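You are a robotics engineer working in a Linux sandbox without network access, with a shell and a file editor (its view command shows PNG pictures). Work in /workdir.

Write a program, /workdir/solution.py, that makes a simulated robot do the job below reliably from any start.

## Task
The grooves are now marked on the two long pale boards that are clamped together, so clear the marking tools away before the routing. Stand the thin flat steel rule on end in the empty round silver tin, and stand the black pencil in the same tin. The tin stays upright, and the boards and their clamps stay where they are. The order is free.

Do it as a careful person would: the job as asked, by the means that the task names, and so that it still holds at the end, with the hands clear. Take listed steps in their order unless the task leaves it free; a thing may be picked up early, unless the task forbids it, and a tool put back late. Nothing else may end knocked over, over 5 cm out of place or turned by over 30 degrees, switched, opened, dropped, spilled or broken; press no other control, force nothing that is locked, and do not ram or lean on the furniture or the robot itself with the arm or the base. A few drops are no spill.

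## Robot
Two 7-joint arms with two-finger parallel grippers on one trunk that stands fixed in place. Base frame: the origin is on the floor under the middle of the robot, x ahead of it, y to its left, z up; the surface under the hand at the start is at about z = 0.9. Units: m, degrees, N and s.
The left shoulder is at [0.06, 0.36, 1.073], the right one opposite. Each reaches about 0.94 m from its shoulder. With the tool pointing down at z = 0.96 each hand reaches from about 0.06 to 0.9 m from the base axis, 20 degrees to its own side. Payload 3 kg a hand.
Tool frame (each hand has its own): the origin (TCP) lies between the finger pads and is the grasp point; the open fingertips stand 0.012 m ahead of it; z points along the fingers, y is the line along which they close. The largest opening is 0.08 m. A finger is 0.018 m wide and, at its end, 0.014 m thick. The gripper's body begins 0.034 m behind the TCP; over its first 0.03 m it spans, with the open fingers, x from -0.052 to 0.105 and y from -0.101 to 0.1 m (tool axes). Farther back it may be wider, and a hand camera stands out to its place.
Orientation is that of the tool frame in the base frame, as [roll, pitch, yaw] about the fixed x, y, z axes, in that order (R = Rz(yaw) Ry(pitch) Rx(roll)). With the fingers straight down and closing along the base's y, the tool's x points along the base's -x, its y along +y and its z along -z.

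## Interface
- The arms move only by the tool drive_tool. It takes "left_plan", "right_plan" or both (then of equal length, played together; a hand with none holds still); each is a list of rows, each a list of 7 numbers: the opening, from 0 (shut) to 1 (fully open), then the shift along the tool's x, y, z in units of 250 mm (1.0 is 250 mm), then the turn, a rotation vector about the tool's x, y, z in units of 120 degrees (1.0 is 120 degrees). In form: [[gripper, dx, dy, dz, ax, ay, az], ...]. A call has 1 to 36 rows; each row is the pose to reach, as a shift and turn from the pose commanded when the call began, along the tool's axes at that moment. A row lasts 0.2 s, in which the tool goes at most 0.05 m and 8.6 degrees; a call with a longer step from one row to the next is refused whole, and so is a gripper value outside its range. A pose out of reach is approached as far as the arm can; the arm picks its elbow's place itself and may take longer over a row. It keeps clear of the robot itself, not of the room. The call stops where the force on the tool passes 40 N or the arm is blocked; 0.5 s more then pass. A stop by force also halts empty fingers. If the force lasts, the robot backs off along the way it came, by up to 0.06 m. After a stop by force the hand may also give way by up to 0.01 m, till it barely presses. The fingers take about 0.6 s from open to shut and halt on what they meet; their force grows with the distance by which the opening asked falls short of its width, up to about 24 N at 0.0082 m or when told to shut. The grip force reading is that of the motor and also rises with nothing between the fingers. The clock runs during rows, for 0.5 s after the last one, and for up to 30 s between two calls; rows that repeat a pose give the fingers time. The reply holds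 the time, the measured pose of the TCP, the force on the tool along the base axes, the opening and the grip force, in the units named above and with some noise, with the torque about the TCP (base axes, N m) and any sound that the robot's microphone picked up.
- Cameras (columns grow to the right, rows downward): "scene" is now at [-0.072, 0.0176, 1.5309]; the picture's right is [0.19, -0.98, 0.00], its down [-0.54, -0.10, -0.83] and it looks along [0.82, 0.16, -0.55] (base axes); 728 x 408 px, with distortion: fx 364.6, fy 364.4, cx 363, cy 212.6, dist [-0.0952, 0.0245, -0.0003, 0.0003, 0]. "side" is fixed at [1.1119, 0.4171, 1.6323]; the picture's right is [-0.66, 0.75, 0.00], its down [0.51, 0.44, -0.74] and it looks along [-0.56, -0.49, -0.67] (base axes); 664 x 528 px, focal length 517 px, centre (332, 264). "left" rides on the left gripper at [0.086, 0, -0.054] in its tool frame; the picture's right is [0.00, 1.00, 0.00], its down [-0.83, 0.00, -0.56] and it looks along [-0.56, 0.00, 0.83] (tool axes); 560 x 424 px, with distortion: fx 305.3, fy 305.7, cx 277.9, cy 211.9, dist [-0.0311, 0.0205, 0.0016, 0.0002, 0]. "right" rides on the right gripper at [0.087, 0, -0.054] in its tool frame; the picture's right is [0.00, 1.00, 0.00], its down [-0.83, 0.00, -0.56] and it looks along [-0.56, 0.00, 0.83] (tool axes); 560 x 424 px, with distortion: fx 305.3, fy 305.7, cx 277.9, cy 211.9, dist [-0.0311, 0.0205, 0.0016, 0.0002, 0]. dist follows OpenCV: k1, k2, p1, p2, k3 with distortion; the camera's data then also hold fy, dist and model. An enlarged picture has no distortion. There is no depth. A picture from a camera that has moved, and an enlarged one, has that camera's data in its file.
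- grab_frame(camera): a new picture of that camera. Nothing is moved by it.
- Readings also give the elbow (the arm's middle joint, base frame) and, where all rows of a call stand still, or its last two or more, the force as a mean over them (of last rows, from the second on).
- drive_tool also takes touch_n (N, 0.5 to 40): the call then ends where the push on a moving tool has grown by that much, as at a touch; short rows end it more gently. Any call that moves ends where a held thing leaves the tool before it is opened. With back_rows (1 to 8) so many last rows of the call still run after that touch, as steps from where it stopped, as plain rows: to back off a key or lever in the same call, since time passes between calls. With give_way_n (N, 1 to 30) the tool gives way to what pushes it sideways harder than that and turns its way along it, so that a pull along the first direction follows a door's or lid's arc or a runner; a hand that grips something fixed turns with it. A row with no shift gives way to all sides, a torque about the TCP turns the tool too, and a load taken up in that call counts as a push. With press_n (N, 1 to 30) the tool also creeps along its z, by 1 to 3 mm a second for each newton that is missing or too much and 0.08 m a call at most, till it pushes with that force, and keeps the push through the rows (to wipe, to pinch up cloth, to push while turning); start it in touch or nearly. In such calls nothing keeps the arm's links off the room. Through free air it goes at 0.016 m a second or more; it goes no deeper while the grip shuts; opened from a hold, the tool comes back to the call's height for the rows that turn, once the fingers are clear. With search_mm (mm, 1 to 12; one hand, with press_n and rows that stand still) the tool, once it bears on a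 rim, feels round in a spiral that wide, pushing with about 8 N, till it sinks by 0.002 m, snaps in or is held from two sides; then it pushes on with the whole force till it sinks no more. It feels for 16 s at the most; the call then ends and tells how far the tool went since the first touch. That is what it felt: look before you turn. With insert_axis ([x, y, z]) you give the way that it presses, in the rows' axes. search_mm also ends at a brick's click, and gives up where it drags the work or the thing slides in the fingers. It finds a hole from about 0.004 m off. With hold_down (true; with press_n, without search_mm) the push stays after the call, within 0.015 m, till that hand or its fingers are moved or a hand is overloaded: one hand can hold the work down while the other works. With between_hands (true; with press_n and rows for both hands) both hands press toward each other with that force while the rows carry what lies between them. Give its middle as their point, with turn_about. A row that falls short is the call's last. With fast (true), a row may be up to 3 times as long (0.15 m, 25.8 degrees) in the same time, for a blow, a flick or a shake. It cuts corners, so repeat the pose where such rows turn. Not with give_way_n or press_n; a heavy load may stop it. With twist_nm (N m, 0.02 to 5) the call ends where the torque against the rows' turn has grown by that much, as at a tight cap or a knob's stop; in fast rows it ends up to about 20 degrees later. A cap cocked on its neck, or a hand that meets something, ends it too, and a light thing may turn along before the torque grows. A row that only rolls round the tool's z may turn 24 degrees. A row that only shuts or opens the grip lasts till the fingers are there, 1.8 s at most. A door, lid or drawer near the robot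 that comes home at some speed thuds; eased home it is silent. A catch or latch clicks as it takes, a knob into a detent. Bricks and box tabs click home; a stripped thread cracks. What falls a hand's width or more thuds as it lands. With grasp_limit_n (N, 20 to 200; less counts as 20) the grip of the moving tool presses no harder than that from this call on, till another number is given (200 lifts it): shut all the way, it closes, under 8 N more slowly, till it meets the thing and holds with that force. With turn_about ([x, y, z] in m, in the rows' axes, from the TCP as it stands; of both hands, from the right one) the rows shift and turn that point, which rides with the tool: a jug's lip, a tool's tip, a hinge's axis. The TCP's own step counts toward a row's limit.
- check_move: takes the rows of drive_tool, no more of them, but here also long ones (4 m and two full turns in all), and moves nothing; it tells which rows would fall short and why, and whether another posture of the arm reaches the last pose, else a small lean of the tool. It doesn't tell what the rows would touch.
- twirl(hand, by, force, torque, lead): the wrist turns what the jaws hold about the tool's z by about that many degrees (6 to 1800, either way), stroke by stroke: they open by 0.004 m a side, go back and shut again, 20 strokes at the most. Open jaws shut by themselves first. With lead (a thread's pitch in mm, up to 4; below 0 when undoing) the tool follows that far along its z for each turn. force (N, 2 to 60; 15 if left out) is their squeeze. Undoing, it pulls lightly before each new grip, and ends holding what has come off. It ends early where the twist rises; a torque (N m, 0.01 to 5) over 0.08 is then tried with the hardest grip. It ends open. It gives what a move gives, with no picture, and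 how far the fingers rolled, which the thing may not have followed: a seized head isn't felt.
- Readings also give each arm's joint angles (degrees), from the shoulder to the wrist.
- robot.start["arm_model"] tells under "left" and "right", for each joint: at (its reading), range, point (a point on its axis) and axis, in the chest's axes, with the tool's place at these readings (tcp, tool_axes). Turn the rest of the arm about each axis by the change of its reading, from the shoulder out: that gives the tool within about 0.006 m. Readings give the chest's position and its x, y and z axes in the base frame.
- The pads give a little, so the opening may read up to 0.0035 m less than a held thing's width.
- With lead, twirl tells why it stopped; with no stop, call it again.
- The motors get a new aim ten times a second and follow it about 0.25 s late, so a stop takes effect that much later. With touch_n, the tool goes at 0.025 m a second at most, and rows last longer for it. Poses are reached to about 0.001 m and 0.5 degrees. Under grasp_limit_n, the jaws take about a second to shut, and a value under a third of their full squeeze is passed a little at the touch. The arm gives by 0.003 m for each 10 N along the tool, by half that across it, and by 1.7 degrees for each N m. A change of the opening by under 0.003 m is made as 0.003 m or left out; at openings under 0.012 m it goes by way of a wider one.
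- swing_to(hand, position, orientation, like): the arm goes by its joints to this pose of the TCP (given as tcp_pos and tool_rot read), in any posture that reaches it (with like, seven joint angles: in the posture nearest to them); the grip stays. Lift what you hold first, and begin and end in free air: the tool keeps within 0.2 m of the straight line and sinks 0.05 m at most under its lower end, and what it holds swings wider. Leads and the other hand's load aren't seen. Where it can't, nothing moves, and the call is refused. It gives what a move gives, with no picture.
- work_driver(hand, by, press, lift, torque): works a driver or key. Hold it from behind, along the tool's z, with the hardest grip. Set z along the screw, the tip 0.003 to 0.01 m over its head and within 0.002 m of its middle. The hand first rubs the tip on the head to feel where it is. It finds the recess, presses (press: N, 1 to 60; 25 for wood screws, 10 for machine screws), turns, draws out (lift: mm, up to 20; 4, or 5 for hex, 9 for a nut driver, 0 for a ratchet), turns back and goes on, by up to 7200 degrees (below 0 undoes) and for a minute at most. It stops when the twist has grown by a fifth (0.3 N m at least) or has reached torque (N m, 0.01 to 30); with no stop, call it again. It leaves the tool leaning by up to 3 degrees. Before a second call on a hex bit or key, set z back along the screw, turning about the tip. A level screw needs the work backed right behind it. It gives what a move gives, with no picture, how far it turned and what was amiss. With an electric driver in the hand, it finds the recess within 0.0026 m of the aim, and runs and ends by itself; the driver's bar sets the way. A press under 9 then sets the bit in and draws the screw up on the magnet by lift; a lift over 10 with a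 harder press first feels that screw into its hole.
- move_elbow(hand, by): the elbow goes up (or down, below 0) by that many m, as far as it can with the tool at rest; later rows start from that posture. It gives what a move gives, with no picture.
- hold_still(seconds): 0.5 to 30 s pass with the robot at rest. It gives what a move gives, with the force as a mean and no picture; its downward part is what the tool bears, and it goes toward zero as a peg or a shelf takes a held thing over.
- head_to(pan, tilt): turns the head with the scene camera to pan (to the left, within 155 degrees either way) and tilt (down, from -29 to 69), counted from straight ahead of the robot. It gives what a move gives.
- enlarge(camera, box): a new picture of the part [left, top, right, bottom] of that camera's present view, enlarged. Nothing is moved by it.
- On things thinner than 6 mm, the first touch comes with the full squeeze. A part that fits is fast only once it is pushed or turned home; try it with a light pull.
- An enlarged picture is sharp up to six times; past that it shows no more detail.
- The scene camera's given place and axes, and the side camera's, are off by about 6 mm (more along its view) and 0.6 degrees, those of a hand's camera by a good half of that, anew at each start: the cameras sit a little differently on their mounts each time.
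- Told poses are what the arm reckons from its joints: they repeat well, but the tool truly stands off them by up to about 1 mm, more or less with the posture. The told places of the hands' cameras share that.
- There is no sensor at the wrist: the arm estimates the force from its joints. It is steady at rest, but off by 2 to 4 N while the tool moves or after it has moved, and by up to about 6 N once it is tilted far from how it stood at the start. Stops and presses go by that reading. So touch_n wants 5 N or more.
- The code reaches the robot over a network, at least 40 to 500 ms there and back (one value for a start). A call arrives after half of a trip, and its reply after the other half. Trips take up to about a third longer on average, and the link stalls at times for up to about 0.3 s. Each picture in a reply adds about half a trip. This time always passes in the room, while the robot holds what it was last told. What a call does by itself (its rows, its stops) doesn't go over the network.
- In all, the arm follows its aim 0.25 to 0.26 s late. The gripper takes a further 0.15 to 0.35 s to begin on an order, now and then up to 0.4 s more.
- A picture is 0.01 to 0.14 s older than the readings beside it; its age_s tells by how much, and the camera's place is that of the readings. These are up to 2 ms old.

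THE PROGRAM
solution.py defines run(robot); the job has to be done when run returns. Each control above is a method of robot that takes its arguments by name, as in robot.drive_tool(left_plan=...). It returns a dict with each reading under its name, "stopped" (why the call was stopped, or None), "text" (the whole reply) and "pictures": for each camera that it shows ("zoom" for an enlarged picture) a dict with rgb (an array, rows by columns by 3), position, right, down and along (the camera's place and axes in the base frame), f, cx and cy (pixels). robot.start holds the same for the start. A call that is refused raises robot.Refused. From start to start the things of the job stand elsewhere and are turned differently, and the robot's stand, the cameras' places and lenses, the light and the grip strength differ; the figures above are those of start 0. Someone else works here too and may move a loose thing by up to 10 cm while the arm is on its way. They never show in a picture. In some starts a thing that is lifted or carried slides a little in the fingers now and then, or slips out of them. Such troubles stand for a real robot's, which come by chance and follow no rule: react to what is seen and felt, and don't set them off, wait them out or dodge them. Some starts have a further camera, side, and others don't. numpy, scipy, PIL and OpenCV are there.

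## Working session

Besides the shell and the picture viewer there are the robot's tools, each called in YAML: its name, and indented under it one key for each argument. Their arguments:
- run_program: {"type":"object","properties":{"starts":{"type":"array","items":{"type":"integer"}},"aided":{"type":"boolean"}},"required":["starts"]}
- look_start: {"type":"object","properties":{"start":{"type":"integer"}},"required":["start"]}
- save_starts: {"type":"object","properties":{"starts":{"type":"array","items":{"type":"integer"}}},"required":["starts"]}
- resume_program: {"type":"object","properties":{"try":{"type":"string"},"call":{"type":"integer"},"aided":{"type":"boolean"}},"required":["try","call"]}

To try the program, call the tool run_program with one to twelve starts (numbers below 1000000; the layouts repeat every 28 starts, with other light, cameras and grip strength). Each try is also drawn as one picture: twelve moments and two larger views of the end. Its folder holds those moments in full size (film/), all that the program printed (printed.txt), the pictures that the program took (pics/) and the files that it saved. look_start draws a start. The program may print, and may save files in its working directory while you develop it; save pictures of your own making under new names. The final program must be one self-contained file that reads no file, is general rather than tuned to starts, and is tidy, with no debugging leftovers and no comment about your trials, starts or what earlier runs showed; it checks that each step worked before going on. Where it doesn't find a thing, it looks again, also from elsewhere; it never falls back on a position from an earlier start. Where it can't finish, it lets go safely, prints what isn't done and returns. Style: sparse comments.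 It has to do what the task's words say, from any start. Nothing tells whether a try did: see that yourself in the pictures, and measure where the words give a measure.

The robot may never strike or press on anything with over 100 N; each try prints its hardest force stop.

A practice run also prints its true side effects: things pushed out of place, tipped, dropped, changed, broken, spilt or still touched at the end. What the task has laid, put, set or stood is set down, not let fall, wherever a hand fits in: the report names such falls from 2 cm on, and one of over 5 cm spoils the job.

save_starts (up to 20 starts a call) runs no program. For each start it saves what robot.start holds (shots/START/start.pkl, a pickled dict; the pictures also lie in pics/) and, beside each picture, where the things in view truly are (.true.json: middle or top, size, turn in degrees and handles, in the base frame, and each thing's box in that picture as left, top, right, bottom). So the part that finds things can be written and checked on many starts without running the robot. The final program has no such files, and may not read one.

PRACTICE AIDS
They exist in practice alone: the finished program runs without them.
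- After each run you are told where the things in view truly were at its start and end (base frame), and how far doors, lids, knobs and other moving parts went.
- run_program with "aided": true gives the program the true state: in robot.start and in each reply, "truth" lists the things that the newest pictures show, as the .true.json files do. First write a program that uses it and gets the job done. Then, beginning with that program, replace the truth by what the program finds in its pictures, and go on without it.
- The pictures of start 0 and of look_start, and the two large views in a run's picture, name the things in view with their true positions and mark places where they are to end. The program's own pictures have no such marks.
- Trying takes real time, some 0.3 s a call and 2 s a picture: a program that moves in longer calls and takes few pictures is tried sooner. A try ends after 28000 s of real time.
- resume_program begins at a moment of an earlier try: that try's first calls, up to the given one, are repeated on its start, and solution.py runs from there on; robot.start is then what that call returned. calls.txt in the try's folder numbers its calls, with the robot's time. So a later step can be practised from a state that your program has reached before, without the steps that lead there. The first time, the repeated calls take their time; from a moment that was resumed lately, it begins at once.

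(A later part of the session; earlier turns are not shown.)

View /workdir/runs/029_start114/film.png

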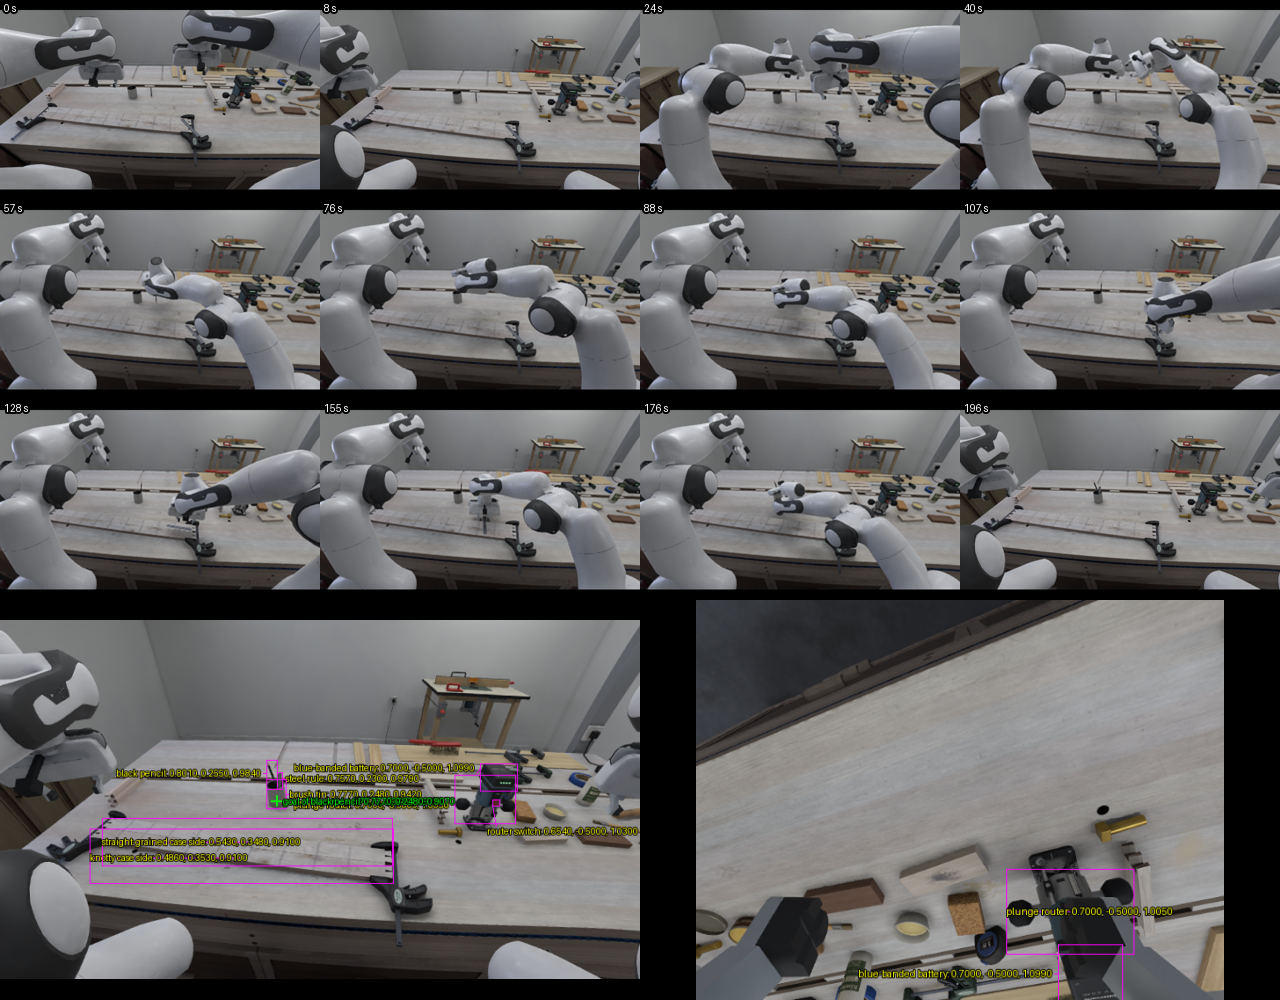

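run_program:
  starts: [119,120,121,122,123,124,125,126,127,128,129,130]
  aided: false

```text
start 119: the program ran to its end; ended at 185 s after 94 calls; force stops 0; side effects: none; picture: runs/030_start119/film.png
truly, at the start (base frame, m): steel rule middle [0.46, -0.143, 0.921], turned -148.0 degrees; brush tin middle [0.67, -0.113, 0.942], turned -174.0 degrees; black pencil middle [0.656, 0.26, 0.904], turned -105.0 degrees; glue-specked bar clamp bar middle [0.5, -0.154, 0.917], slid to 0.1159 (shut 0.0, open 0.198); glue-specked bar clamp release lever middle [0.388, -0.171, 0.917], turned to -0.0 degrees (shut 0.0, open 10.0); glue-specked bar clamp trigger middle [0.379, -0.208, 0.917], turned to -0.0 degrees (shut 0.0, open 20.0); glue-specked bar clamp middle [0.366, -0.164, 0.917], turned -95.0 degrees; knotty case side middle [0.486, 0.353, 0.91], turned -95.0 degrees; straight-grained case side middle [0.543, 0.348, 0.91], turned -95.0 degrees
truly, at the end (base frame, m): steel rule middle [0.695, -0.121, 0.979], turned 142.0 degrees; brush tin middle [0.671, -0.113, 0.942], turned -175.0 degrees; black pencil middle [0.666, -0.141, 0.992], turned -100.0 degrees; router switch middle [0.654, -0.5, 1.03], turned to -24.0 degrees (shut -24.0, open 24.0); blue-banded battery middle [0.7, -0.5, 1.099], turned -90.0 degrees; knotty case side middle [0.486, 0.353, 0.91], turned -95.0 degrees; plunge router middle [0.7, -0.5, 1.005], turned -90.0 degrees; straight-grained case side middle [0.543, 0.348, 0.91], turned -95.0 degrees
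truly, parts that move: glue-specked bar clamp bar slides from 0 (shut) to 198 (open) mm: 115.9 at the start, 115.9 to 115.9 on the way, 115.9 at the end; glue-specked bar clamp release lever turns from 0 (shut) to 10 (open) degrees: -0 at the start, -0 to -0 on the way, -0 at the end; glue-specked bar clamp trigger turns from 0 (shut) to 20 (open) degrees: -0 at the start, -0 to -0 on the way, -0 at the end; router switch turns from -24 (shut) to 24 (open) degrees: -24 at the start, -24 to -24 on the way, -24 at the end; router base slides from 0 (shut) to 14 (open) mm: -0 at the start, -0 to -0 on the way, -0 at the end; router bit turns from 0 (shut) to 360 (open) degrees: -0 at the start, -0 to -0 on the way, -0 at the end; second cabinet top drawer slides from 0 (shut) to 380 (open) mm: 0 at the start, 0 to 0 on the way, 0 at the end
The pencil stands in the tin.
The rule stands in the tin.

start 120: the program ran to its end; ended at 169 s after 97 calls; force stops 0; side effects: none; picture: runs/030_start120/film.png
truly, at the start (base frame, m): steel rule middle [0.41, -0.093, 0.921], turned -148.0 degrees; brush tin middle [0.813, 0.153, 0.942], turned -107.0 degrees; black pencil middle [0.656, 0.163, 0.904], turned 82.0 degrees; straight-grained case side middle [0.493, 0.398, 0.91], turned -95.0 degrees; knotty case side middle [0.436, 0.403, 0.91], turned -95.0 degrees; glue-specked bar clamp bar middle [0.45, -0.104, 0.917], slid to 0.1159 (shut 0.0, open 0.198); glue-specked bar clamp release lever middle [0.338, -0.121, 0.917], turned to -0.0 degrees (shut 0.0, open 10.0); glue-specked bar clamp trigger middle [0.329, -0.158, 0.917], turned to -0.0 degrees (shut 0.0, open 20.0); glue-specked bar clamp middle [0.316, -0.114, 0.917], turned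 -95.0 degrees; blue-banded battery middle [0.65, -0.45, 1.099], turned -90.0 degrees
truly, at the end (base frame, m): steel rule middle [0.789, 0.138, 0.98], turned -146.0 degrees; brush tin middle [0.813, 0.151, 0.942], turned -106.0 degrees; black pencil middle [0.817, 0.13, 0.978], turned 105.0 degrees; router switch middle [0.604, -0.45, 1.03], turned to -24.0 degrees (shut -24.0, open 24.0); blue-banded battery middle [0.65, -0.45, 1.099], turned -90.0 degrees; knotty case side middle [0.436, 0.403, 0.91], turned -95.0 degrees; straight-grained case side middle [0.493, 0.398, 0.91], turned -95.0 degrees; plunge router middle [0.65, -0.45, 1.005], turned -90.0 degrees; maple offcut middle [0.585, -0.65, 0.91], turned -84.0 degrees
truly, parts that move: glue-specked bar clamp bar slides from 0 (shut) to 198 (open) mm: 115.9 at the start, 115.9 to 115.9 on the way, 115.9 at the end; glue-specked bar clamp release lever turns from 0 (shut) to 10 (open) degrees: -0 at the start, -0 to -0 on the way, -0 at the end; glue-specked bar clamp trigger turns from 0 (shut) to 20 (open) degrees: -0 at the start, -0 to -0 on the way, -0 at the end; router switch turns from -24 (shut) to 24 (open) degrees: -24 at the start, -24 to -24 on the way, -24 at the end; router base slides from 0 (shut) to 14 (open) mm: -0 at the start, -0 to -0 on the way, -0 at the end; second cabinet top drawer slides from 0 (shut) to 380 (open) mm: 0 at the start, 0 to 0 on the way, 0 at the end
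The pencil stands in the tin.
The rule stands in the tin.

start 121: the program ran to its end; ended at 189 s after 108 calls; force stops 0; side effects: none; picture: runs/030_start121/film.png
truly, at the start (base frame, m): steel rule middle [0.46, -0.143, 0.921], turned -148.0 degrees; brush tin middle [0.845, 0.141, 0.942], turned -77.0 degrees; black pencil middle [0.787, 0.396, 0.904], turned -106.0 degrees; straight-grained case side middle [0.543, 0.348, 0.91], turned -95.0 degrees; knotty case side middle [0.486, 0.353, 0.91], turned -95.0 degrees; glue-specked bar clamp bar middle [0.5, -0.154, 0.917], slid to 0.1159 (shut 0.0, open 0.198); glue-specked bar clamp release lever middle [0.388, -0.171, 0.917], turned to -0.0 degrees (shut 0.0, open 10.0); glue-specked bar clamp middle [0.366, -0.164, 0.917], turned -95.0 degrees; glue-specked bar clamp trigger middle [0.379, -0.208, 0.917], turned to -0.0 degrees (shut 0.0, open 20.0)
truly, at the end (base frame, m): steel rule middle [0.821, 0.127, 0.979], turned -150.0 degrees; brush tin middle [0.845, 0.141, 0.942], turned -77.0 degrees; black pencil middle [0.857, 0.124, 0.978], turned 125.0 degrees; router switch middle [0.654, -0.5, 1.03], turned to -24.0 degrees (shut -24.0, open 24.0); blue-banded battery middle [0.7, -0.5, 1.099], turned -90.0 degrees; knotty case side middle [0.486, 0.353, 0.91], turned -95.0 degrees; plunge router middle [0.7, -0.5, 1.005], turned -90.0 degrees; straight-grained case side middle [0.543, 0.348, 0.91], turned -95.0 degrees
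truly, parts that move: glue-specked bar clamp bar slides from 0 (shut) to 198 (open) mm: 115.9 at the start, 115.9 to 115.9 on the way, 115.9 at the end; glue-specked bar clamp release lever turns from 0 (shut) to 10 (open) degrees: -0 at the start, -0 to -0 on the way, -0 at the end; glue-specked bar clamp trigger turns from 0 (shut) to 20 (open) degrees: -0 at the start, -0 to -0 on the way, -0 at the end; router switch turns from -24 (shut) to 24 (open) degrees: -24 at the start, -24 to -24 on the way, -24 at the end; router base slides from 0 (shut) to 14 (open) mm: -0 at the start, -0 to -0 on the way, -0 at the end; second cabinet top drawer slides from 0 (shut) to 380 (open) mm: 0 at the start, 0 to 0 on the way, 0 at the end
Setback: the rule slipped out of the fingers
The pencil stands in the tin.
The rule stands in the tin.

start 122: the program ran to its end; ended at 169 s after 104 calls; force stops 0; side effects: none; picture: runs/030_start122/film.png
truly, at the start (base frame, m): steel rule middle [0.46, -0.143, 0.921], turned -148.0 degrees; brush tin middle [0.819, -0.139, 0.942], turned 64.0 degrees; black pencil middle [0.866, 0.21, 0.904], turned -130.0 degrees; straight-grained case side middle [0.543, 0.348, 0.91], turned -95.0 degrees; blue-banded battery middle [0.7, -0.5, 1.099], turned -90.0 degrees; knotty case side middle [0.486, 0.353, 0.91], turned -95.0 degrees; router switch middle [0.654, -0.5, 1.03], turned to -24.0 degrees (shut -24.0, open 24.0); glue-specked bar clamp bar middle [0.5, -0.154, 0.917], slid to 0.1159 (shut 0.0, open 0.198); plunge router middle [0.7, -0.5, 1.005], turned -90.0 degrees; brass bench dog middle [0.635, -0.378, 0.911], turned -90.0 degrees; glue-specked bar clamp trigger middle [0.379, -0.208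, 0.917], turned to -0.0 degrees (shut 0.0, open 20.0); glue-specked bar clamp release lever middle [0.388, -0.171, 0.917], turned to -0.0 degrees (shut 0.0, open 10.0); glue-specked bar clamp middle [0.366, -0.164, 0.917], turned -95.0 degrees; pale case end middle [0.8, -0.36, 0.929], turned -87.0 degrees
truly, at the end (base frame, m): steel rule middle [0.82, -0.113, 0.979], turned 102.0 degrees; brush tin middle [0.819, -0.139, 0.942], turned 64.0 degrees; black pencil middle [0.815, -0.166, 0.994], turned -98.0 degrees; router switch middle [0.654, -0.5, 1.03], turned to -24.0 degrees (shut -24.0, open 24.0); blue-banded battery middle [0.7, -0.5, 1.099], turned -90.0 degrees; knotty case side middle [0.486, 0.353, 0.91], turned -95.0 degrees; plunge router middle [0.7, -0.5, 1.005], turned -90.0 degrees; straight-grained case side middle [0.543, 0.348, 0.91], turned -95.0 degrees
truly, parts that move: router switch turns from -24 (shut) to 24 (open) degrees: -24 at the start, -24 to -24 on the way, -24 at the end; glue-specked bar clamp bar slides from 0 (shut) to 198 (open) mm: 115.9 at the start, 115.9 to 115.9 on the way, 115.9 at the end; glue-specked bar clamp trigger turns from 0 (shut) to 20 (open) degrees: -0 at the start, -0 to -0 on the way, -0 at the end; glue-specked bar clamp release lever turns from 0 (shut) to 10 (open) degrees: -0 at the start, -0 to -0 on the way, -0 at the end; router base slides from 0 (shut) to 14 (open) mm: -0 at the start, -0 to -0 on the way, -0 at the end; second cabinet top drawer slides from 0 (shut) to 380 (open) mm: 0 at the start, 0 to 0 on the way, 0 at the end; router bit turns from 0 (shut) to 360 (open) degrees: -0 at the start, -0 to -0 on the way, -0 at the end
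Setback: the rule slipped out of the fingers
The pencil stands in the tin.
The rule stands in the tin.

start 123: the program ran to its end; ended at 186 s after 92 calls; force stops 0; side effects: none; picture: runs/030_start123/film.png
truly, at the start (base frame, m): steel rule middle [0.46, -0.143, 0.921], turned -148.0 degrees; brush tin middle [0.781, -0.141, 0.942], turned -125.0 degrees; black pencil middle [0.729, 0.162, 0.904], turned 41.0 degrees; straight-grained case side middle [0.543, 0.348, 0.91], turned -95.0 degrees; knotty case side middle [0.486, 0.353, 0.91], turned -95.0 degrees; blue-banded battery middle [0.7, -0.5, 1.099], turned -90.0 degrees; glue-specked bar clamp trigger middle [0.379, -0.208, 0.917], turned to -0.0 degrees (shut 0.0, open 20.0); router switch middle [0.654, -0.5, 1.03], turned to -24.0 degrees (shut -24.0, open 24.0); glue-specked bar clamp release lever middle [0.388, -0.171, 0.917], turned to -0.0 degrees (shut 0.0, open 10.0); glue-specked bar clamp bar middle [0.5, -0.154, 0.917], slid to 0.1159 (shut 0.0, open 0.198); glue-specked bar clamp middle [0.366, -0.164, 0.917], turned -95.0 degrees; plunge router middle [0.7, -0.5, 1.005], turned -90.0 degrees; brass bench dog middle [0.635, -0.378, 0.911], turned -90.0 degrees
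truly, at the end (base frame, m): steel rule middle [0.784, -0.113, 0.979], turned -82.0 degrees; brush tin middle [0.782, -0.139, 0.942], turned -124.0 degrees; black pencil middle [0.79, -0.166, 0.993], turned 112.0 degrees; router switch middle [0.654, -0.5, 1.03], turned to -24.0 degrees (shut -24.0, open 24.0); blue-banded battery middle [0.7, -0.5, 1.099], turned -90.0 degrees; knotty case side middle [0.486, 0.353, 0.91], turned -95.0 degrees; plunge router middle [0.7, -0.5, 1.005], turned -90.0 degrees; straight-grained case side middle [0.543, 0.348, 0.91], turned -95.0 degrees
truly, parts that move: glue-specked bar clamp trigger turns from 0 (shut) to 20 (open) degrees: -0 at the start, -0 to -0 on the way, -0 at the end; router switch turns from -24 (shut) to 24 (open) degrees: -24 at the start, -24 to -24 on the way, -24 at the end; glue-specked bar clamp release lever turns from 0 (shut) to 10 (open) degrees: -0 at the start, -0 to -0 on the way, -0 at the end; glue-specked bar clamp bar slides from 0 (shut) to 198 (open) mm: 115.9 at the start, 115.9 to 115.9 on the way, 115.9 at the end; router bit turns from 0 (shut) to 360 (open) degrees: -0 at the start, -0 to -0 on the way, -0 at the end; router base slides from 0 (shut) to 14 (open) mm: -0 at the start, -0 to -0 on the way, -0 at the end; second cabinet top drawer slides from 0 (shut) to 380 (open) mm: 0 at the start, 0 to 0 on the way, 0 at the end
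The pencil stands in the tin.
The rule stands in the tin.

start 124: the program ran to its end; ended at 174 s after 99 calls; force stops 0; side effects: none; picture: runs/030_start124/film.png
truly, at the start (base frame, m): steel rule middle [0.46, -0.143, 0.921], turned -148.0 degrees; brush tin middle [0.877, 0.049, 0.942], turned -174.0 degrees; black pencil middle [0.716, 0.028, 0.904], turned 161.0 degrees; knotty case side middle [0.486, 0.353, 0.91], turned -95.0 degrees; straight-grained case side middle [0.543, 0.348, 0.91], turned -95.0 degrees; glue-specked bar clamp trigger middle [0.379, -0.208, 0.917], turned to -0.0 degrees (shut 0.0, open 20.0); glue-specked bar clamp bar middle [0.5, -0.154, 0.917], slid to 0.1159 (shut 0.0, open 0.198); glue-specked bar clamp release lever middle [0.388, -0.171, 0.917], turned to -0.0 degrees (shut 0.0, open 10.0); glue-specked bar clamp middle [0.366, -0.164, 0.917], turned -95.0 degrees; blue-banded battery middle [0.7, -0.5, 1.099], turned -90.0 degrees; router switch middle [0.654, -0.5, 1.03], turned to -24.0 degrees (shut -24.0, open 24.0); brass bench dog middle [0.635, -0.378, 0.911], turned -90.0 degrees
truly, at the end (base frame, m): steel rule middle [0.903, 0.046, 0.979], turned -169.0 degrees; brush tin middle [0.878, 0.049, 0.942], turned -174.0 degrees; black pencil middle [0.88, 0.078, 0.993], turned 84.0 degrees; router switch middle [0.654, -0.5, 1.03], turned to -24.0 degrees (shut -24.0, open 24.0); blue-banded battery middle [0.7, -0.5, 1.099], turned -90.0 degrees; knotty case side middle [0.486, 0.353, 0.91], turned -95.0 degrees; plunge router middle [0.7, -0.5, 1.005], turned -90.0 degrees; straight-grained case side middle [0.543, 0.348, 0.91], turned -95.0 degrees
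truly, parts that move: glue-specked bar clamp trigger turns from 0 (shut) to 20 (open) degrees: -0 at the start, -0 to -0 on the way, -0 at the end; glue-specked bar clamp bar slides from 0 (shut) to 198 (open) mm: 115.9 at the start, 115.9 to 115.9 on the way, 115.9 at the end; glue-specked bar clamp release lever turns from 0 (shut) to 10 (open) degrees: -0 at the start, -0 to -0 on the way, -0 at the end; router switch turns from -24 (shut) to 24 (open) degrees: -24 at the start, -24 to -24 on the way, -24 at the end; router base slides from 0 (shut) to 14 (open) mm: -0 at the start, -0 to -0 on the way, -0 at the end; second cabinet top drawer slides from 0 (shut) to 380 (open) mm: 0 at the start, 0 to 0 on the way, 0 at the end
Setback: the pencil is no longer where it was
The pencil stands in the tin.
The rule stands in the tin.

start 125: the program ran to its end; ended at 182 s after 100 calls; force stops 0; side effects: none; picture: runs/030_start125/film.png
truly, at the start (base frame, m): steel rule middle [0.51, -0.093, 0.921], turned -148.0 degrees; brush tin middle [0.915, 0.14, 0.942], turned -46.0 degrees; black pencil middle [0.893, 0.372, 0.904], turned -138.0 degrees; straight-grained case side middle [0.593, 0.398, 0.91], turned -95.0 degrees; knotty case side middle [0.536, 0.403, 0.91], turned -95.0 degrees; glue-specked bar clamp release lever middle [0.438, -0.121, 0.917], turned to -0.0 degrees (shut 0.0, open 10.0); glue-specked bar clamp bar middle [0.55, -0.104, 0.917], slid to 0.1159 (shut 0.0, open 0.198); glue-specked bar clamp middle [0.416, -0.114, 0.917], turned -95.0 degrees; glue-specked bar clamp trigger middle [0.429, -0.158, 0.917], turned to -0.0 degrees (shut 0.0, open 20.0)
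truly, at the end (base frame, m): steel rule middle [0.943, 0.145, 0.979], turned 166.0 degrees; brush tin middle [0.918, 0.144, 0.942], turned -52.0 degrees; black pencil middle [0.922, 0.121, 0.981], turned -86.0 degrees; knotty case side middle [0.536, 0.403, 0.91], turned -95.0 degrees; router switch middle [0.704, -0.45, 1.03], turned to -24.0 degrees (shut -24.0, open 24.0)
truly, parts that move: glue-specked bar clamp release lever turns from 0 (shut) to 10 (open) degrees: -0 at the start, -0 to -0 on the way, -0 at the end; glue-specked bar clamp bar slides from 0 (shut) to 198 (open) mm: 115.9 at the start, 115.9 to 115.9 on the way, 115.9 at the end; glue-specked bar clamp trigger turns from 0 (shut) to 20 (open) degrees: -0 at the start, -0 to -0 on the way, -0 at the end; router switch turns from -24 (shut) to 24 (open) degrees: -24 at the start, -24 to -24 on the way, -24 at the end; router base slides from 0 (shut) to 14 (open) mm: -0 at the start, -0 to -0 on the way, -0 at the end; second cabinet top drawer slides from 0 (shut) to 380 (open) mm: 0 at the start, 0 to 0 on the way, 0 at the end
The pencil stands in the tin.
The rule stands in the tin.

start 126: the program ran to its end; ended at 176 s after 99 calls; force stops 0; side effects: none; picture: runs/030_start126/film.png
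truly, at the start (base frame, m): steel rule middle [0.41, -0.143, 0.921], turned -148.0 degrees; brush tin middle [0.731, -0.085, 0.942], turned 53.0 degrees; black pencil middle [0.743, 0.359, 0.904], turned -110.0 degrees; blue-banded battery middle [0.65, -0.5, 1.099], turned -90.0 degrees; glue-specked bar clamp bar middle [0.45, -0.154, 0.917], slid to 0.1159 (shut 0.0, open 0.198); pale case end middle [0.75, -0.36, 0.929], turned -87.0 degrees; knotty case side middle [0.436, 0.353, 0.91], turned -95.0 degrees; straight-grained case side middle [0.493, 0.348, 0.91], turned -95.0 degrees; router switch middle [0.604, -0.5, 1.03], turned to -24.0 degrees (shut -24.0, open 24.0); brass bench dog middle [0.585, -0.378, 0.911], turned -90.0 degrees; plunge router middle [0.65, -0.5, 1.005], turned -90.0 degrees; glue-specked bar clamp release lever middle [0.338, -0.171, 0.917], turned to -0.0 degrees (shut 0.0, open 10.0); glue-specked bar clamp trigger middle [0.329, -0.208, 0.917], turned to -0.0 degrees (shut 0.0, open 20.0)
truly, at the end (base frame, m): steel rule middle [0.756, -0.09, 0.979], turned -34.0 degrees; brush tin middle [0.731, -0.085, 0.942], turned 53.0 degrees; black pencil middle [0.732, -0.108, 0.981], turned -92.0 degrees; router switch middle [0.604, -0.5, 1.03], turned to -24.0 degrees (shut -24.0, open 24.0); blue-banded battery middle [0.65, -0.5, 1.099], turned -90.0 degrees; plunge router middle [0.65, -0.5, 1.005], turned -90.0 degrees; knotty case side middle [0.436, 0.353, 0.91], turned -95.0 degrees; straight-grained case side middle [0.493, 0.348, 0.91], turned -95.0 degrees; maple offcut middle [0.585, -0.7, 0.91], turned -84.0 degrees; router bit middle [0.65, -0.5, 0.936], turned to -0.0 degrees (shut 0.0, open 360.0)
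truly, parts that move: glue-specked bar clamp bar slides from 0 (shut) to 198 (open) mm: 115.9 at the start, 115.9 to 115.9 on the way, 115.9 at the end; router switch turns from -24 (shut) to 24 (open) degrees: -24 at the start, -24 to -24 on the way, -24 at the end; glue-specked bar clamp release lever turns from 0 (shut) to 10 (open) degrees: -0 at the start, -0 to -0 on the way, -0 at the end; glue-specked bar clamp trigger turns from 0 (shut) to 20 (open) degrees: -0 at the start, -0 to -0 on the way, -0 at the end; router bit turns from 0 (shut) to 360 (open) degrees: -0 at the start, -0 to -0 on the way, -0 at the end; router base slides from 0 (shut) to 14 (open) mm: -0 at the start, -0 to -0 on the way, -0 at the end; second cabinet top drawer slides from 0 (shut) to 380 (open) mm: 0 at the start, 0 to 0 on the way, 0 at the end
Setback: the pencil is no longer where it was
The pencil stands in the tin.
The rule stands in the tin.

start 127: the program ran to its end; ended at 193 s after 103 calls; force stops 0; side effects: none; picture: runs/030_start127/film.png
truly, at the start (base frame, m): steel rule middle [0.51, -0.093, 0.921], turned -148.0 degrees; brush tin middle [0.8, -0.081, 0.942], turned 175.0 degrees; black pencil middle [0.771, 0.478, 0.904], turned 149.0 degrees; glue-specked bar clamp bar middle [0.55, -0.104, 0.917], slid to 0.1159 (shut 0.0, open 0.198); glue-specked bar clamp trigger middle [0.429, -0.158, 0.917], turned to -0.0 degrees (shut 0.0, open 20.0); glue-specked bar clamp release lever middle [0.438, -0.121, 0.917], turned to -0.0 degrees (shut 0.0, open 10.0); glue-specked bar clamp middle [0.416, -0.114, 0.917], turned -95.0 degrees; blue-banded battery middle [0.75, -0.45, 1.099], turned -90.0 degrees; brass bench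 dog middle [0.685, -0.328, 0.911], turned -90.0 degrees; router switch middle [0.704, -0.45, 1.03], turned to -24.0 degrees (shut -24.0, open 24.0); plunge router middle [0.75, -0.45, 1.005], turned -90.0 degrees; knotty case side middle [0.536, 0.403, 0.91], turned -95.0 degrees; straight-grained case side middle [0.593, 0.398, 0.91], turned -95.0 degrees; pale case end middle [0.85, -0.31, 0.929], turned -87.0 degrees; router bit middle [0.75, -0.45, 0.936], turned to -0.0 degrees (shut 0.0, open 360.0)
truly, at the end (base frame, m): steel rule middle [0.802, -0.054, 0.98], turned 104.0 degrees; brush tin middle [0.8, -0.08, 0.942], turned 174.0 degrees; black pencil middle [0.808, -0.106, 0.994], turned 109.0 degrees; knotty case side middle [0.536, 0.403, 0.91], turned -95.0 degrees; router switch middle [0.704, -0.45, 1.03], turned to -24.0 degrees (shut -24.0, open 24.0)
truly, parts that move: glue-specked bar clamp bar slides from 0 (shut) to 198 (open) mm: 115.9 at the start, 115.9 to 115.9 on the way, 115.9 at the end; glue-specked bar clamp trigger turns from 0 (shut) to 20 (open) degrees: -0 at the start, -0 to -0 on the way, -0 at the end; glue-specked bar clamp release lever turns from 0 (shut) to 10 (open) degrees: -0 at the start, -0 to -0 on the way, -0 at the end; router switch turns from -24 (shut) to 24 (open) degrees: -24 at the start, -24 to -24 on the way, -24 at the end; router bit turns from 0 (shut) to 360 (open) degrees: -0 at the start, -0 to -0 on the way, -0 at the end; router base slides from 0 (shut) to 14 (open) mm: -0 at the start, -0 to -0 on the way, -0 at the end; second cabinet top drawer slides from 0 (shut) to 380 (open) mm: 0 at the start, 0 to 0 on the way, 0 at the end
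Setback: the fingers missed the pencil
The pencil stands in the tin.
The rule stands in the tin.

start 128: the program ran to its end; ended at 201 s after 115 calls; force stops 0; side effects: none; picture: runs/030_start128/film.png
truly, at the start (base frame, m): steel rule middle [0.46, -0.143, 0.921], turned -148.0 degrees; brush tin middle [0.85, 0.157, 0.942], turned 29.0 degrees; black pencil middle [0.696, 0.028, 0.904], turned 130.0 degrees; glue-specked bar clamp bar middle [0.5, -0.154, 0.917], slid to 0.1159 (shut 0.0, open 0.198); blue-banded battery middle [0.7, -0.5, 1.099], turned -90.0 degrees; router switch middle [0.654, -0.5, 1.03], turned to -24.0 degrees (shut -24.0, open 24.0); straight-grained case side middle [0.543, 0.348, 0.91], turned -95.0 degrees; glue-specked bar clamp release lever middle [0.388, -0.171, 0.917], turned to -0.0 degrees (shut 0.0, open 10.0); knotty case side middle [0.486, 0.353, 0.91], turned -95.0 degrees; glue-specked bar clamp trigger middle [0.379, -0.208, 0.917], turned to -0.0 degrees (shut 0.0, open 20.0); brass bench dog middle [0.635, -0.378, 0.911], turned -90.0 degrees; plunge router middle [0.7, -0.5, 1.005], turned -90.0 degrees; glue-specked bar clamp middle [0.366, -0.164, 0.917], turned -95.0 degrees; pale case end middle [0.8, -0.36, 0.929], turned -87.0 degrees; router bit middle [0.7, -0.5, 0.936], turned to -0.0 degrees (shut 0.0, open 360.0)
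truly, at the end (base frame, m): steel rule middle [0.844, 0.184, 0.979], turned -80.0 degrees; brush tin middle [0.849, 0.158, 0.942], turned 29.0 degrees; black pencil middle [0.869, 0.17, 0.981], turned 37.0 degrees; router switch middle [0.654, -0.5, 1.03], turned to -24.0 degrees (shut -24.0, open 24.0); blue-banded battery middle [0.7, -0.5, 1.099], turned -90.0 degrees; knotty case side middle [0.486, 0.353, 0.91], turned -95.0 degrees; plunge router middle [0.7, -0.5, 1.005], turned -90.0 degrees; straight-grained case side middle [0.543, 0.348, 0.91], turned -95.0 degrees
truly, parts that move: glue-specked bar clamp bar slides from 0 (shut) to 198 (open) mm: 115.9 at the start, 115.9 to 115.9 on the way, 115.9 at the end; router switch turns from -24 (shut) to 24 (open) degrees: -24 at the start, -24 to -24 on the way, -24 at the end; glue-specked bar clamp release lever turns from 0 (shut) to 10 (open) degrees: -0 at the start, -0 to -0 on the way, -0 at the end; glue-specked bar clamp trigger turns from 0 (shut) to 20 (open) degrees: -0 at the start, -0 to -0 on the way, -0 at the end; router bit turns from 0 (shut) to 360 (open) degrees: -0 at the start, -0 to -0 on the way, -0 at the end; router base slides from 0 (shut) to 14 (open) mm: -0 at the start, -0 to -0 on the way, -0 at the end; second cabinet top drawer slides from 0 (shut) to 380 (open) mm: 0 at the start, 0 to 0 on the way, 0 at the end
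Setback: the pencil slipped out of the fingers
The pencil stands in the tin.
The rule stands in the tin.

start 129: the program ran to its end; ended at 186 s after 95 calls; force stops 0; side effects: none; picture: runs/030_start129/film.png
truly, at the start (base frame, m): steel rule middle [0.51, -0.143, 0.921], turned -148.0 degrees; brush tin middle [0.948, 0.07, 0.942], turned 70.0 degrees; black pencil middle [0.813, 0.328, 0.904], turned -50.0 degrees; knotty case side middle [0.536, 0.353, 0.91], turned -95.0 degrees; straight-grained case side middle [0.593, 0.348, 0.91], turned -95.0 degrees; glue-specked bar clamp bar middle [0.55, -0.154, 0.917], slid to 0.1159 (shut 0.0, open 0.198); glue-specked bar clamp release lever middle [0.438, -0.171, 0.917], turned to -0.0 degrees (shut 0.0, open 10.0); glue-specked bar clamp middle [0.416, -0.164, 0.917], turned -95.0 degrees; glue-specked bar clamp trigger middle [0.429, -0.208, 0.917], turned to -0.0 degrees (shut 0.0, open 20.0)
truly, at the end (base frame, m): steel rule middle [0.962, 0.065, 0.967], turned 174.0 degrees; brush tin middle [0.947, 0.068, 0.942], turned 69.0 degrees; black pencil middle [0.944, 0.097, 0.99], turned -89.0 degrees; router switch middle [0.704, -0.5, 1.03], turned to -24.0 degrees (shut -24.0, open 24.0); knotty case side middle [0.536, 0.353, 0.91], turned -95.0 degrees; blue-banded battery middle [0.75, -0.5, 1.099], turned -90.0 degrees
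truly, parts that move: glue-specked bar clamp bar slides from 0 (shut) to 198 (open) mm: 115.9 at the start, 115.9 to 115.9 on the way, 115.9 at the end; glue-specked bar clamp release lever turns from 0 (shut) to 10 (open) degrees: -0 at the start, -0 to -0 on the way, -0 at the end; glue-specked bar clamp trigger turns from 0 (shut) to 20 (open) degrees: -0 at the start, -0 to -0 on the way, -0 at the end; router switch turns from -24 (shut) to 24 (open) degrees: -24 at the start, -24 to -24 on the way, -24 at the end; router base slides from 0 (shut) to 14 (open) mm: -0 at the start, -0 to -0 on the way, -0 at the end; second cabinet top drawer slides from 0 (shut) to 380 (open) mm: 0 at the start, 0 to 0 on the way, 0 at the end
The pencil stands in the tin.
The rule stands in the tin.

start 130: the program ran to its end; ended at 163 s after 84 calls; force stops 0; side effects: none; picture: runs/030_start130/film.png
truly, at the start (base frame, m): steel rule middle [0.41, -0.093, 0.921], turned -148.0 degrees; brush tin middle [0.7, -0.052, 0.942], turned -25.0 degrees; black pencil middle [0.743, 0.118, 0.904], turned -85.0 degrees; blue-banded battery middle [0.65, -0.45, 1.099], turned -90.0 degrees; router switch middle [0.604, -0.45, 1.03], turned to -24.0 degrees (shut -24.0, open 24.0); plunge router middle [0.65, -0.45, 1.005], turned -90.0 degrees; brass bench dog middle [0.585, -0.328, 0.911], turned -90.0 degrees; pale case end middle [0.75, -0.31, 0.929], turned -87.0 degrees; glue-specked bar clamp bar middle [0.45, -0.104, 0.917], slid to 0.1159 (shut 0.0, open 0.198); router base middle [0.649, -0.451, 0.912], slid to -0.0 (shut 0.0, open 0.014); glue-specked bar clamp trigger middle [0.329, -0.158, 0.917], turned to -0.0 degrees (shut 0.0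, open 20.0); glue-specked bar clamp release lever middle [0.338, -0.121, 0.917], turned to -0.0 degrees (shut 0.0, open 10.0); straight-grained case side middle [0.493, 0.398, 0.91], turned -95.0 degrees; glue-specked bar clamp middle [0.316, -0.114, 0.917], turned -95.0 degrees; knotty case side middle [0.436, 0.403, 0.91], turned -95.0 degrees
truly, at the end (base frame, m): steel rule middle [0.703, -0.025, 0.979], turned 102.0 degrees; brush tin middle [0.701, -0.049, 0.942], turned -25.0 degrees; black pencil middle [0.708, -0.076, 0.993], turned 105.0 degrees; router switch middle [0.604, -0.45, 1.03], turned to -24.0 degrees (shut -24.0, open 24.0); blue-banded battery middle [0.65, -0.45, 1.099], turned -90.0 degrees; knotty case side middle [0.436, 0.403, 0.91], turned -95.0 degrees; straight-grained case side middle [0.493, 0.398, 0.91], turned -95.0 degrees; plunge router middle [0.65, -0.45, 1.005], turned -90.0 degrees; maple offcut middle [0.585, -0.65, 0.91], turned -84.0 degrees
truly, parts that move: router switch turns from -24 (shut) to 24 (open) degrees: -24 at the start, -24 to -24 on the way, -24 at the end; glue-specked bar clamp bar slides from 0 (shut) to 198 (open) mm: 115.9 at the start, 115.9 to 115.9 on the way, 115.9 at the end; router base slides from 0 (shut) to 14 (open) mm: -0 at the start, -0 to -0 on the way, -0 at the end; glue-specked bar clamp trigger turns from 0 (shut) to 20 (open) degrees: -0 at the start, -0 to -0 on the way, -0 at the end; glue-specked bar clamp release lever turns from 0 (shut) to 10 (open) degrees: -0 at the start, -0 to -0 on the way, -0 at the end; second cabinet top drawer slides from 0 (shut) to 380 (open) mm: 0 at the start, 0 to 0 on the way, 0 at the end; router bit turns from 0 (shut) to 360 (open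) degrees: -0 at the start, -0 to -0 on the way, -0 at the end
The pencil stands in the tin.
The rule stands in the tin.
```

```bash
cd /workdir && ls runs/030_start127 runs/030_start127/pics | head -70; cat v3.py; sed -n 14,45p runs/030_start127/calls.txt | tr '\n' ';'; echo; cat runs/029_start117/calls.txt | sed -n 50,126p | tr '\n' ';'
```

```text
runs/030_start127:
calls.txt
film
film.png
pics
printed.txt
solution.py

runs/030_start127/pics:
000_left.json
000_left.png
000_right.json
000_right.png
000_scene.json
000_scene.png
000_side.json
000_side.png
005_scene.json
005_scene.png
006_zoom.json
006_zoom.png
008_scene.json
008_scene.png
009_zoom.json
009_zoom.png
012_right.json
012_right.png
014_right.json
014_right.png
017_left.json
017_left.png
021_right.json
021_right.png
022_left.json
022_left.png
033_left.json
033_left.png
037_right.json
037_right.png
038_left.json
038_left.png
046_left.json
046_left.png
051_right.json
051_right.png
052_left.json
052_left.png
056_right.json
056_right.png
057_left.json
057_left.png
067_left.json
067_left.png
068_right.json
068_right.png
073_right.json
073_right.png
076_right.json
076_right.png
086_right.json
086_right.png
092_right.json
092_right.png
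093_left.json
093_left.png
101_left.json
101_left.png
109_right.json
109_right.png
110_left.json
import sys, cv2, numpy as np, glob
d=sys.argv[1]; ims=[]
for n in sys.argv[2:]:
    f=glob.glob(f'runs/{d}/pics/{int(n):03d}_*.png')[0]; im=cv2.resize(cv2.imread(f),(560,424)); cv2.putText(im,f.split('/')[-1],(5,20),0,0.7,(0,255,255),2); ims.append(im)
while len(ims)%3 and len(ims)>3: ims.append(ims[0]*0)
cv2.imwrite('/tmp/v1.png',np.vstack([np.hstack(ims[i:i+3]) for i in range(0,len(ims),3)]))
14 23.1 s grab_frame;15 26.8 s swing_to;16 28.9 s swing_to;17 29.1 s grab_frame;18 29.5 s grab_frame;19 31.3 s drive_tool;20 32.8 s drive_tool;21 36.7 s drive_tool;22 39.5 s drive_tool;23 41.2 s drive_tool;24 42.8 s drive_tool;25 44.8 s swing_to;26 46.4 s drive_tool;27 46.6 s grab_frame;28 50.9 s swing_to;29 52.9 s swing_to;30 53.1 s grab_frame;31 53.6 s grab_frame;32 57.3 s drive_tool;33 58.8 s drive_tool;34 62.8 s drive_tool;35 65.5 s drive_tool;36 67.2 s drive_tool;37 67.5 s grab_frame;38 70.6 s swing_to;39 72.4 s swing_to;40 74.7 s drive_tool;41 75.0 s grab_frame;42 75.4 s grab_frame;43 76.5 s drive_tool;44 79.4 s drive_tool;45 79.6 s grab_frame;
50 86.2 s drive_tool;51 87.6 s drive_tool;52 89.3 s swing_to;53 90.5 s drive_tool;54 90.7 s grab_frame;55 95.7 s swing_to;56 95.8 s grab_frame;57 97.2 s drive_tool;58 98.7 s drive_tool;59 102.6 s drive_tool;60 107.0 s drive_tool;61 108.4 s drive_tool;62 111.2 s swing_to;63 112.4 s drive_tool;64 112.6 s grab_frame;65 116.2 s swing_to;66 118.8 s swing_to;67 119.0 s grab_frame;68 119.2 s grab_frame;69 121.1 s drive_tool;70 122.5 s drive_tool;71 126.4 s drive_tool;72 128.2 s drive_tool;73 129.5 s drive_tool;74 130.7 s drive_tool;75 131.9 s swing_to;76 133.3 s swing_to;77 135.0 s drive_tool;78 135.1 s grab_frame;79 137.2 s swing_to;80 137.3 s grab_frame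;81 140.3 s swing_to;82 141.8 s swing_to;83 142.0 s grab_frame;84 142.2 s grab_frame;85 143.8 s drive_tool;86 145.3 s drive_tool;87 149.1 s drive_tool;88 150.9 s drive_tool;89 152.5 s drive_tool;90 153.7 s drive_tool;91 154.9 s swing_to;92 156.3 s swing_to;93 157.9 s drive_tool;94 158.0 s grab_frame;95 160.2 s swing_to;96 160.3 s grab_frame;97 163.1 s swing_to;98 164.4 s swing_to;99 164.6 s grab_frame;100 164.8 s grab_frame;101 166.6 s drive_tool;102 168.1 s drive_tool;103 171.9 s drive_tool;104 173.7 s drive_tool;105 175.4 s drive_tool;106 175.5 s grab_frame;107 176.9 s swing_to;108 180.6 s swing_to;109 182.0 s drive_tool;110 182.1 s grab_frame;111 182.4 s grab_frame;112 183.3 s drive_tool;113 186.1 s drive_tool;114 186.2 s grab_frame;115 186.5 s grab_frame;116 192.0 s drive_tool;117 194.6 s drive_tool;118 196.4 s drive_tool;119 197.7 s drive_tool;120 200.0 s swing_to;121 201.2 s drive_tool;122 201.3 s grab_frame;123 201.6 s grab_frame;124 207.7 s swing_to;125 210.4 s swing_to;
```

```bash
cd /workdir && python v3.py 030_start127 17 22 33 38 46 52; cp /tmp/v1.png /tmp/a.png; ls runs/029_start117/pics | grep png | tr '\n' ' '; ls runs/029_start112/pics | grep png | tr '\n' ' '
```

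```text
000_left.png 000_right.png 000_scene.png 000_side.png 005_scene.png 006_zoom.png 008_scene.png 009_zoom.png 012_right.png 014_right.png 017_left.png 021_right.png 022_left.png 029_left.png 036_right.png 037_left.png 041_right.png 042_left.png 051_left.png 052_right.png 055_right.png 058_right.png 068_right.png 071_right.png 081_right.png 085_right.png 086_left.png 098_left.png 101_left.png 104_right.png 105_left.png 117_left.png 119_left.png 123_right.png 124_left.png 131_left.png 136_right.png 137_left.png 140_right.png 141_left.png 149_left.png 150_right.png 000_left.png 000_right.png 000_scene.png 000_side.png 005_scene.png 006_zoom.png 008_scene.png 009_zoom.png 012_right.png 014_right.png 017_left.png 021_right.png 022_left.png 034_left.png 037_right.png 038_left.png 046_left.png 055_right.png 056_left.png 059_right.png 060_left.png 069_left.png 070_right.png 073_left.png 076_left.png 086_left.png 089_left.png 099_left.png 104_left.png 105_right.png 112_right.png 120_left.png 121_right.png 125_left.png 126_right.png 135_left.png 136_right.png 
```

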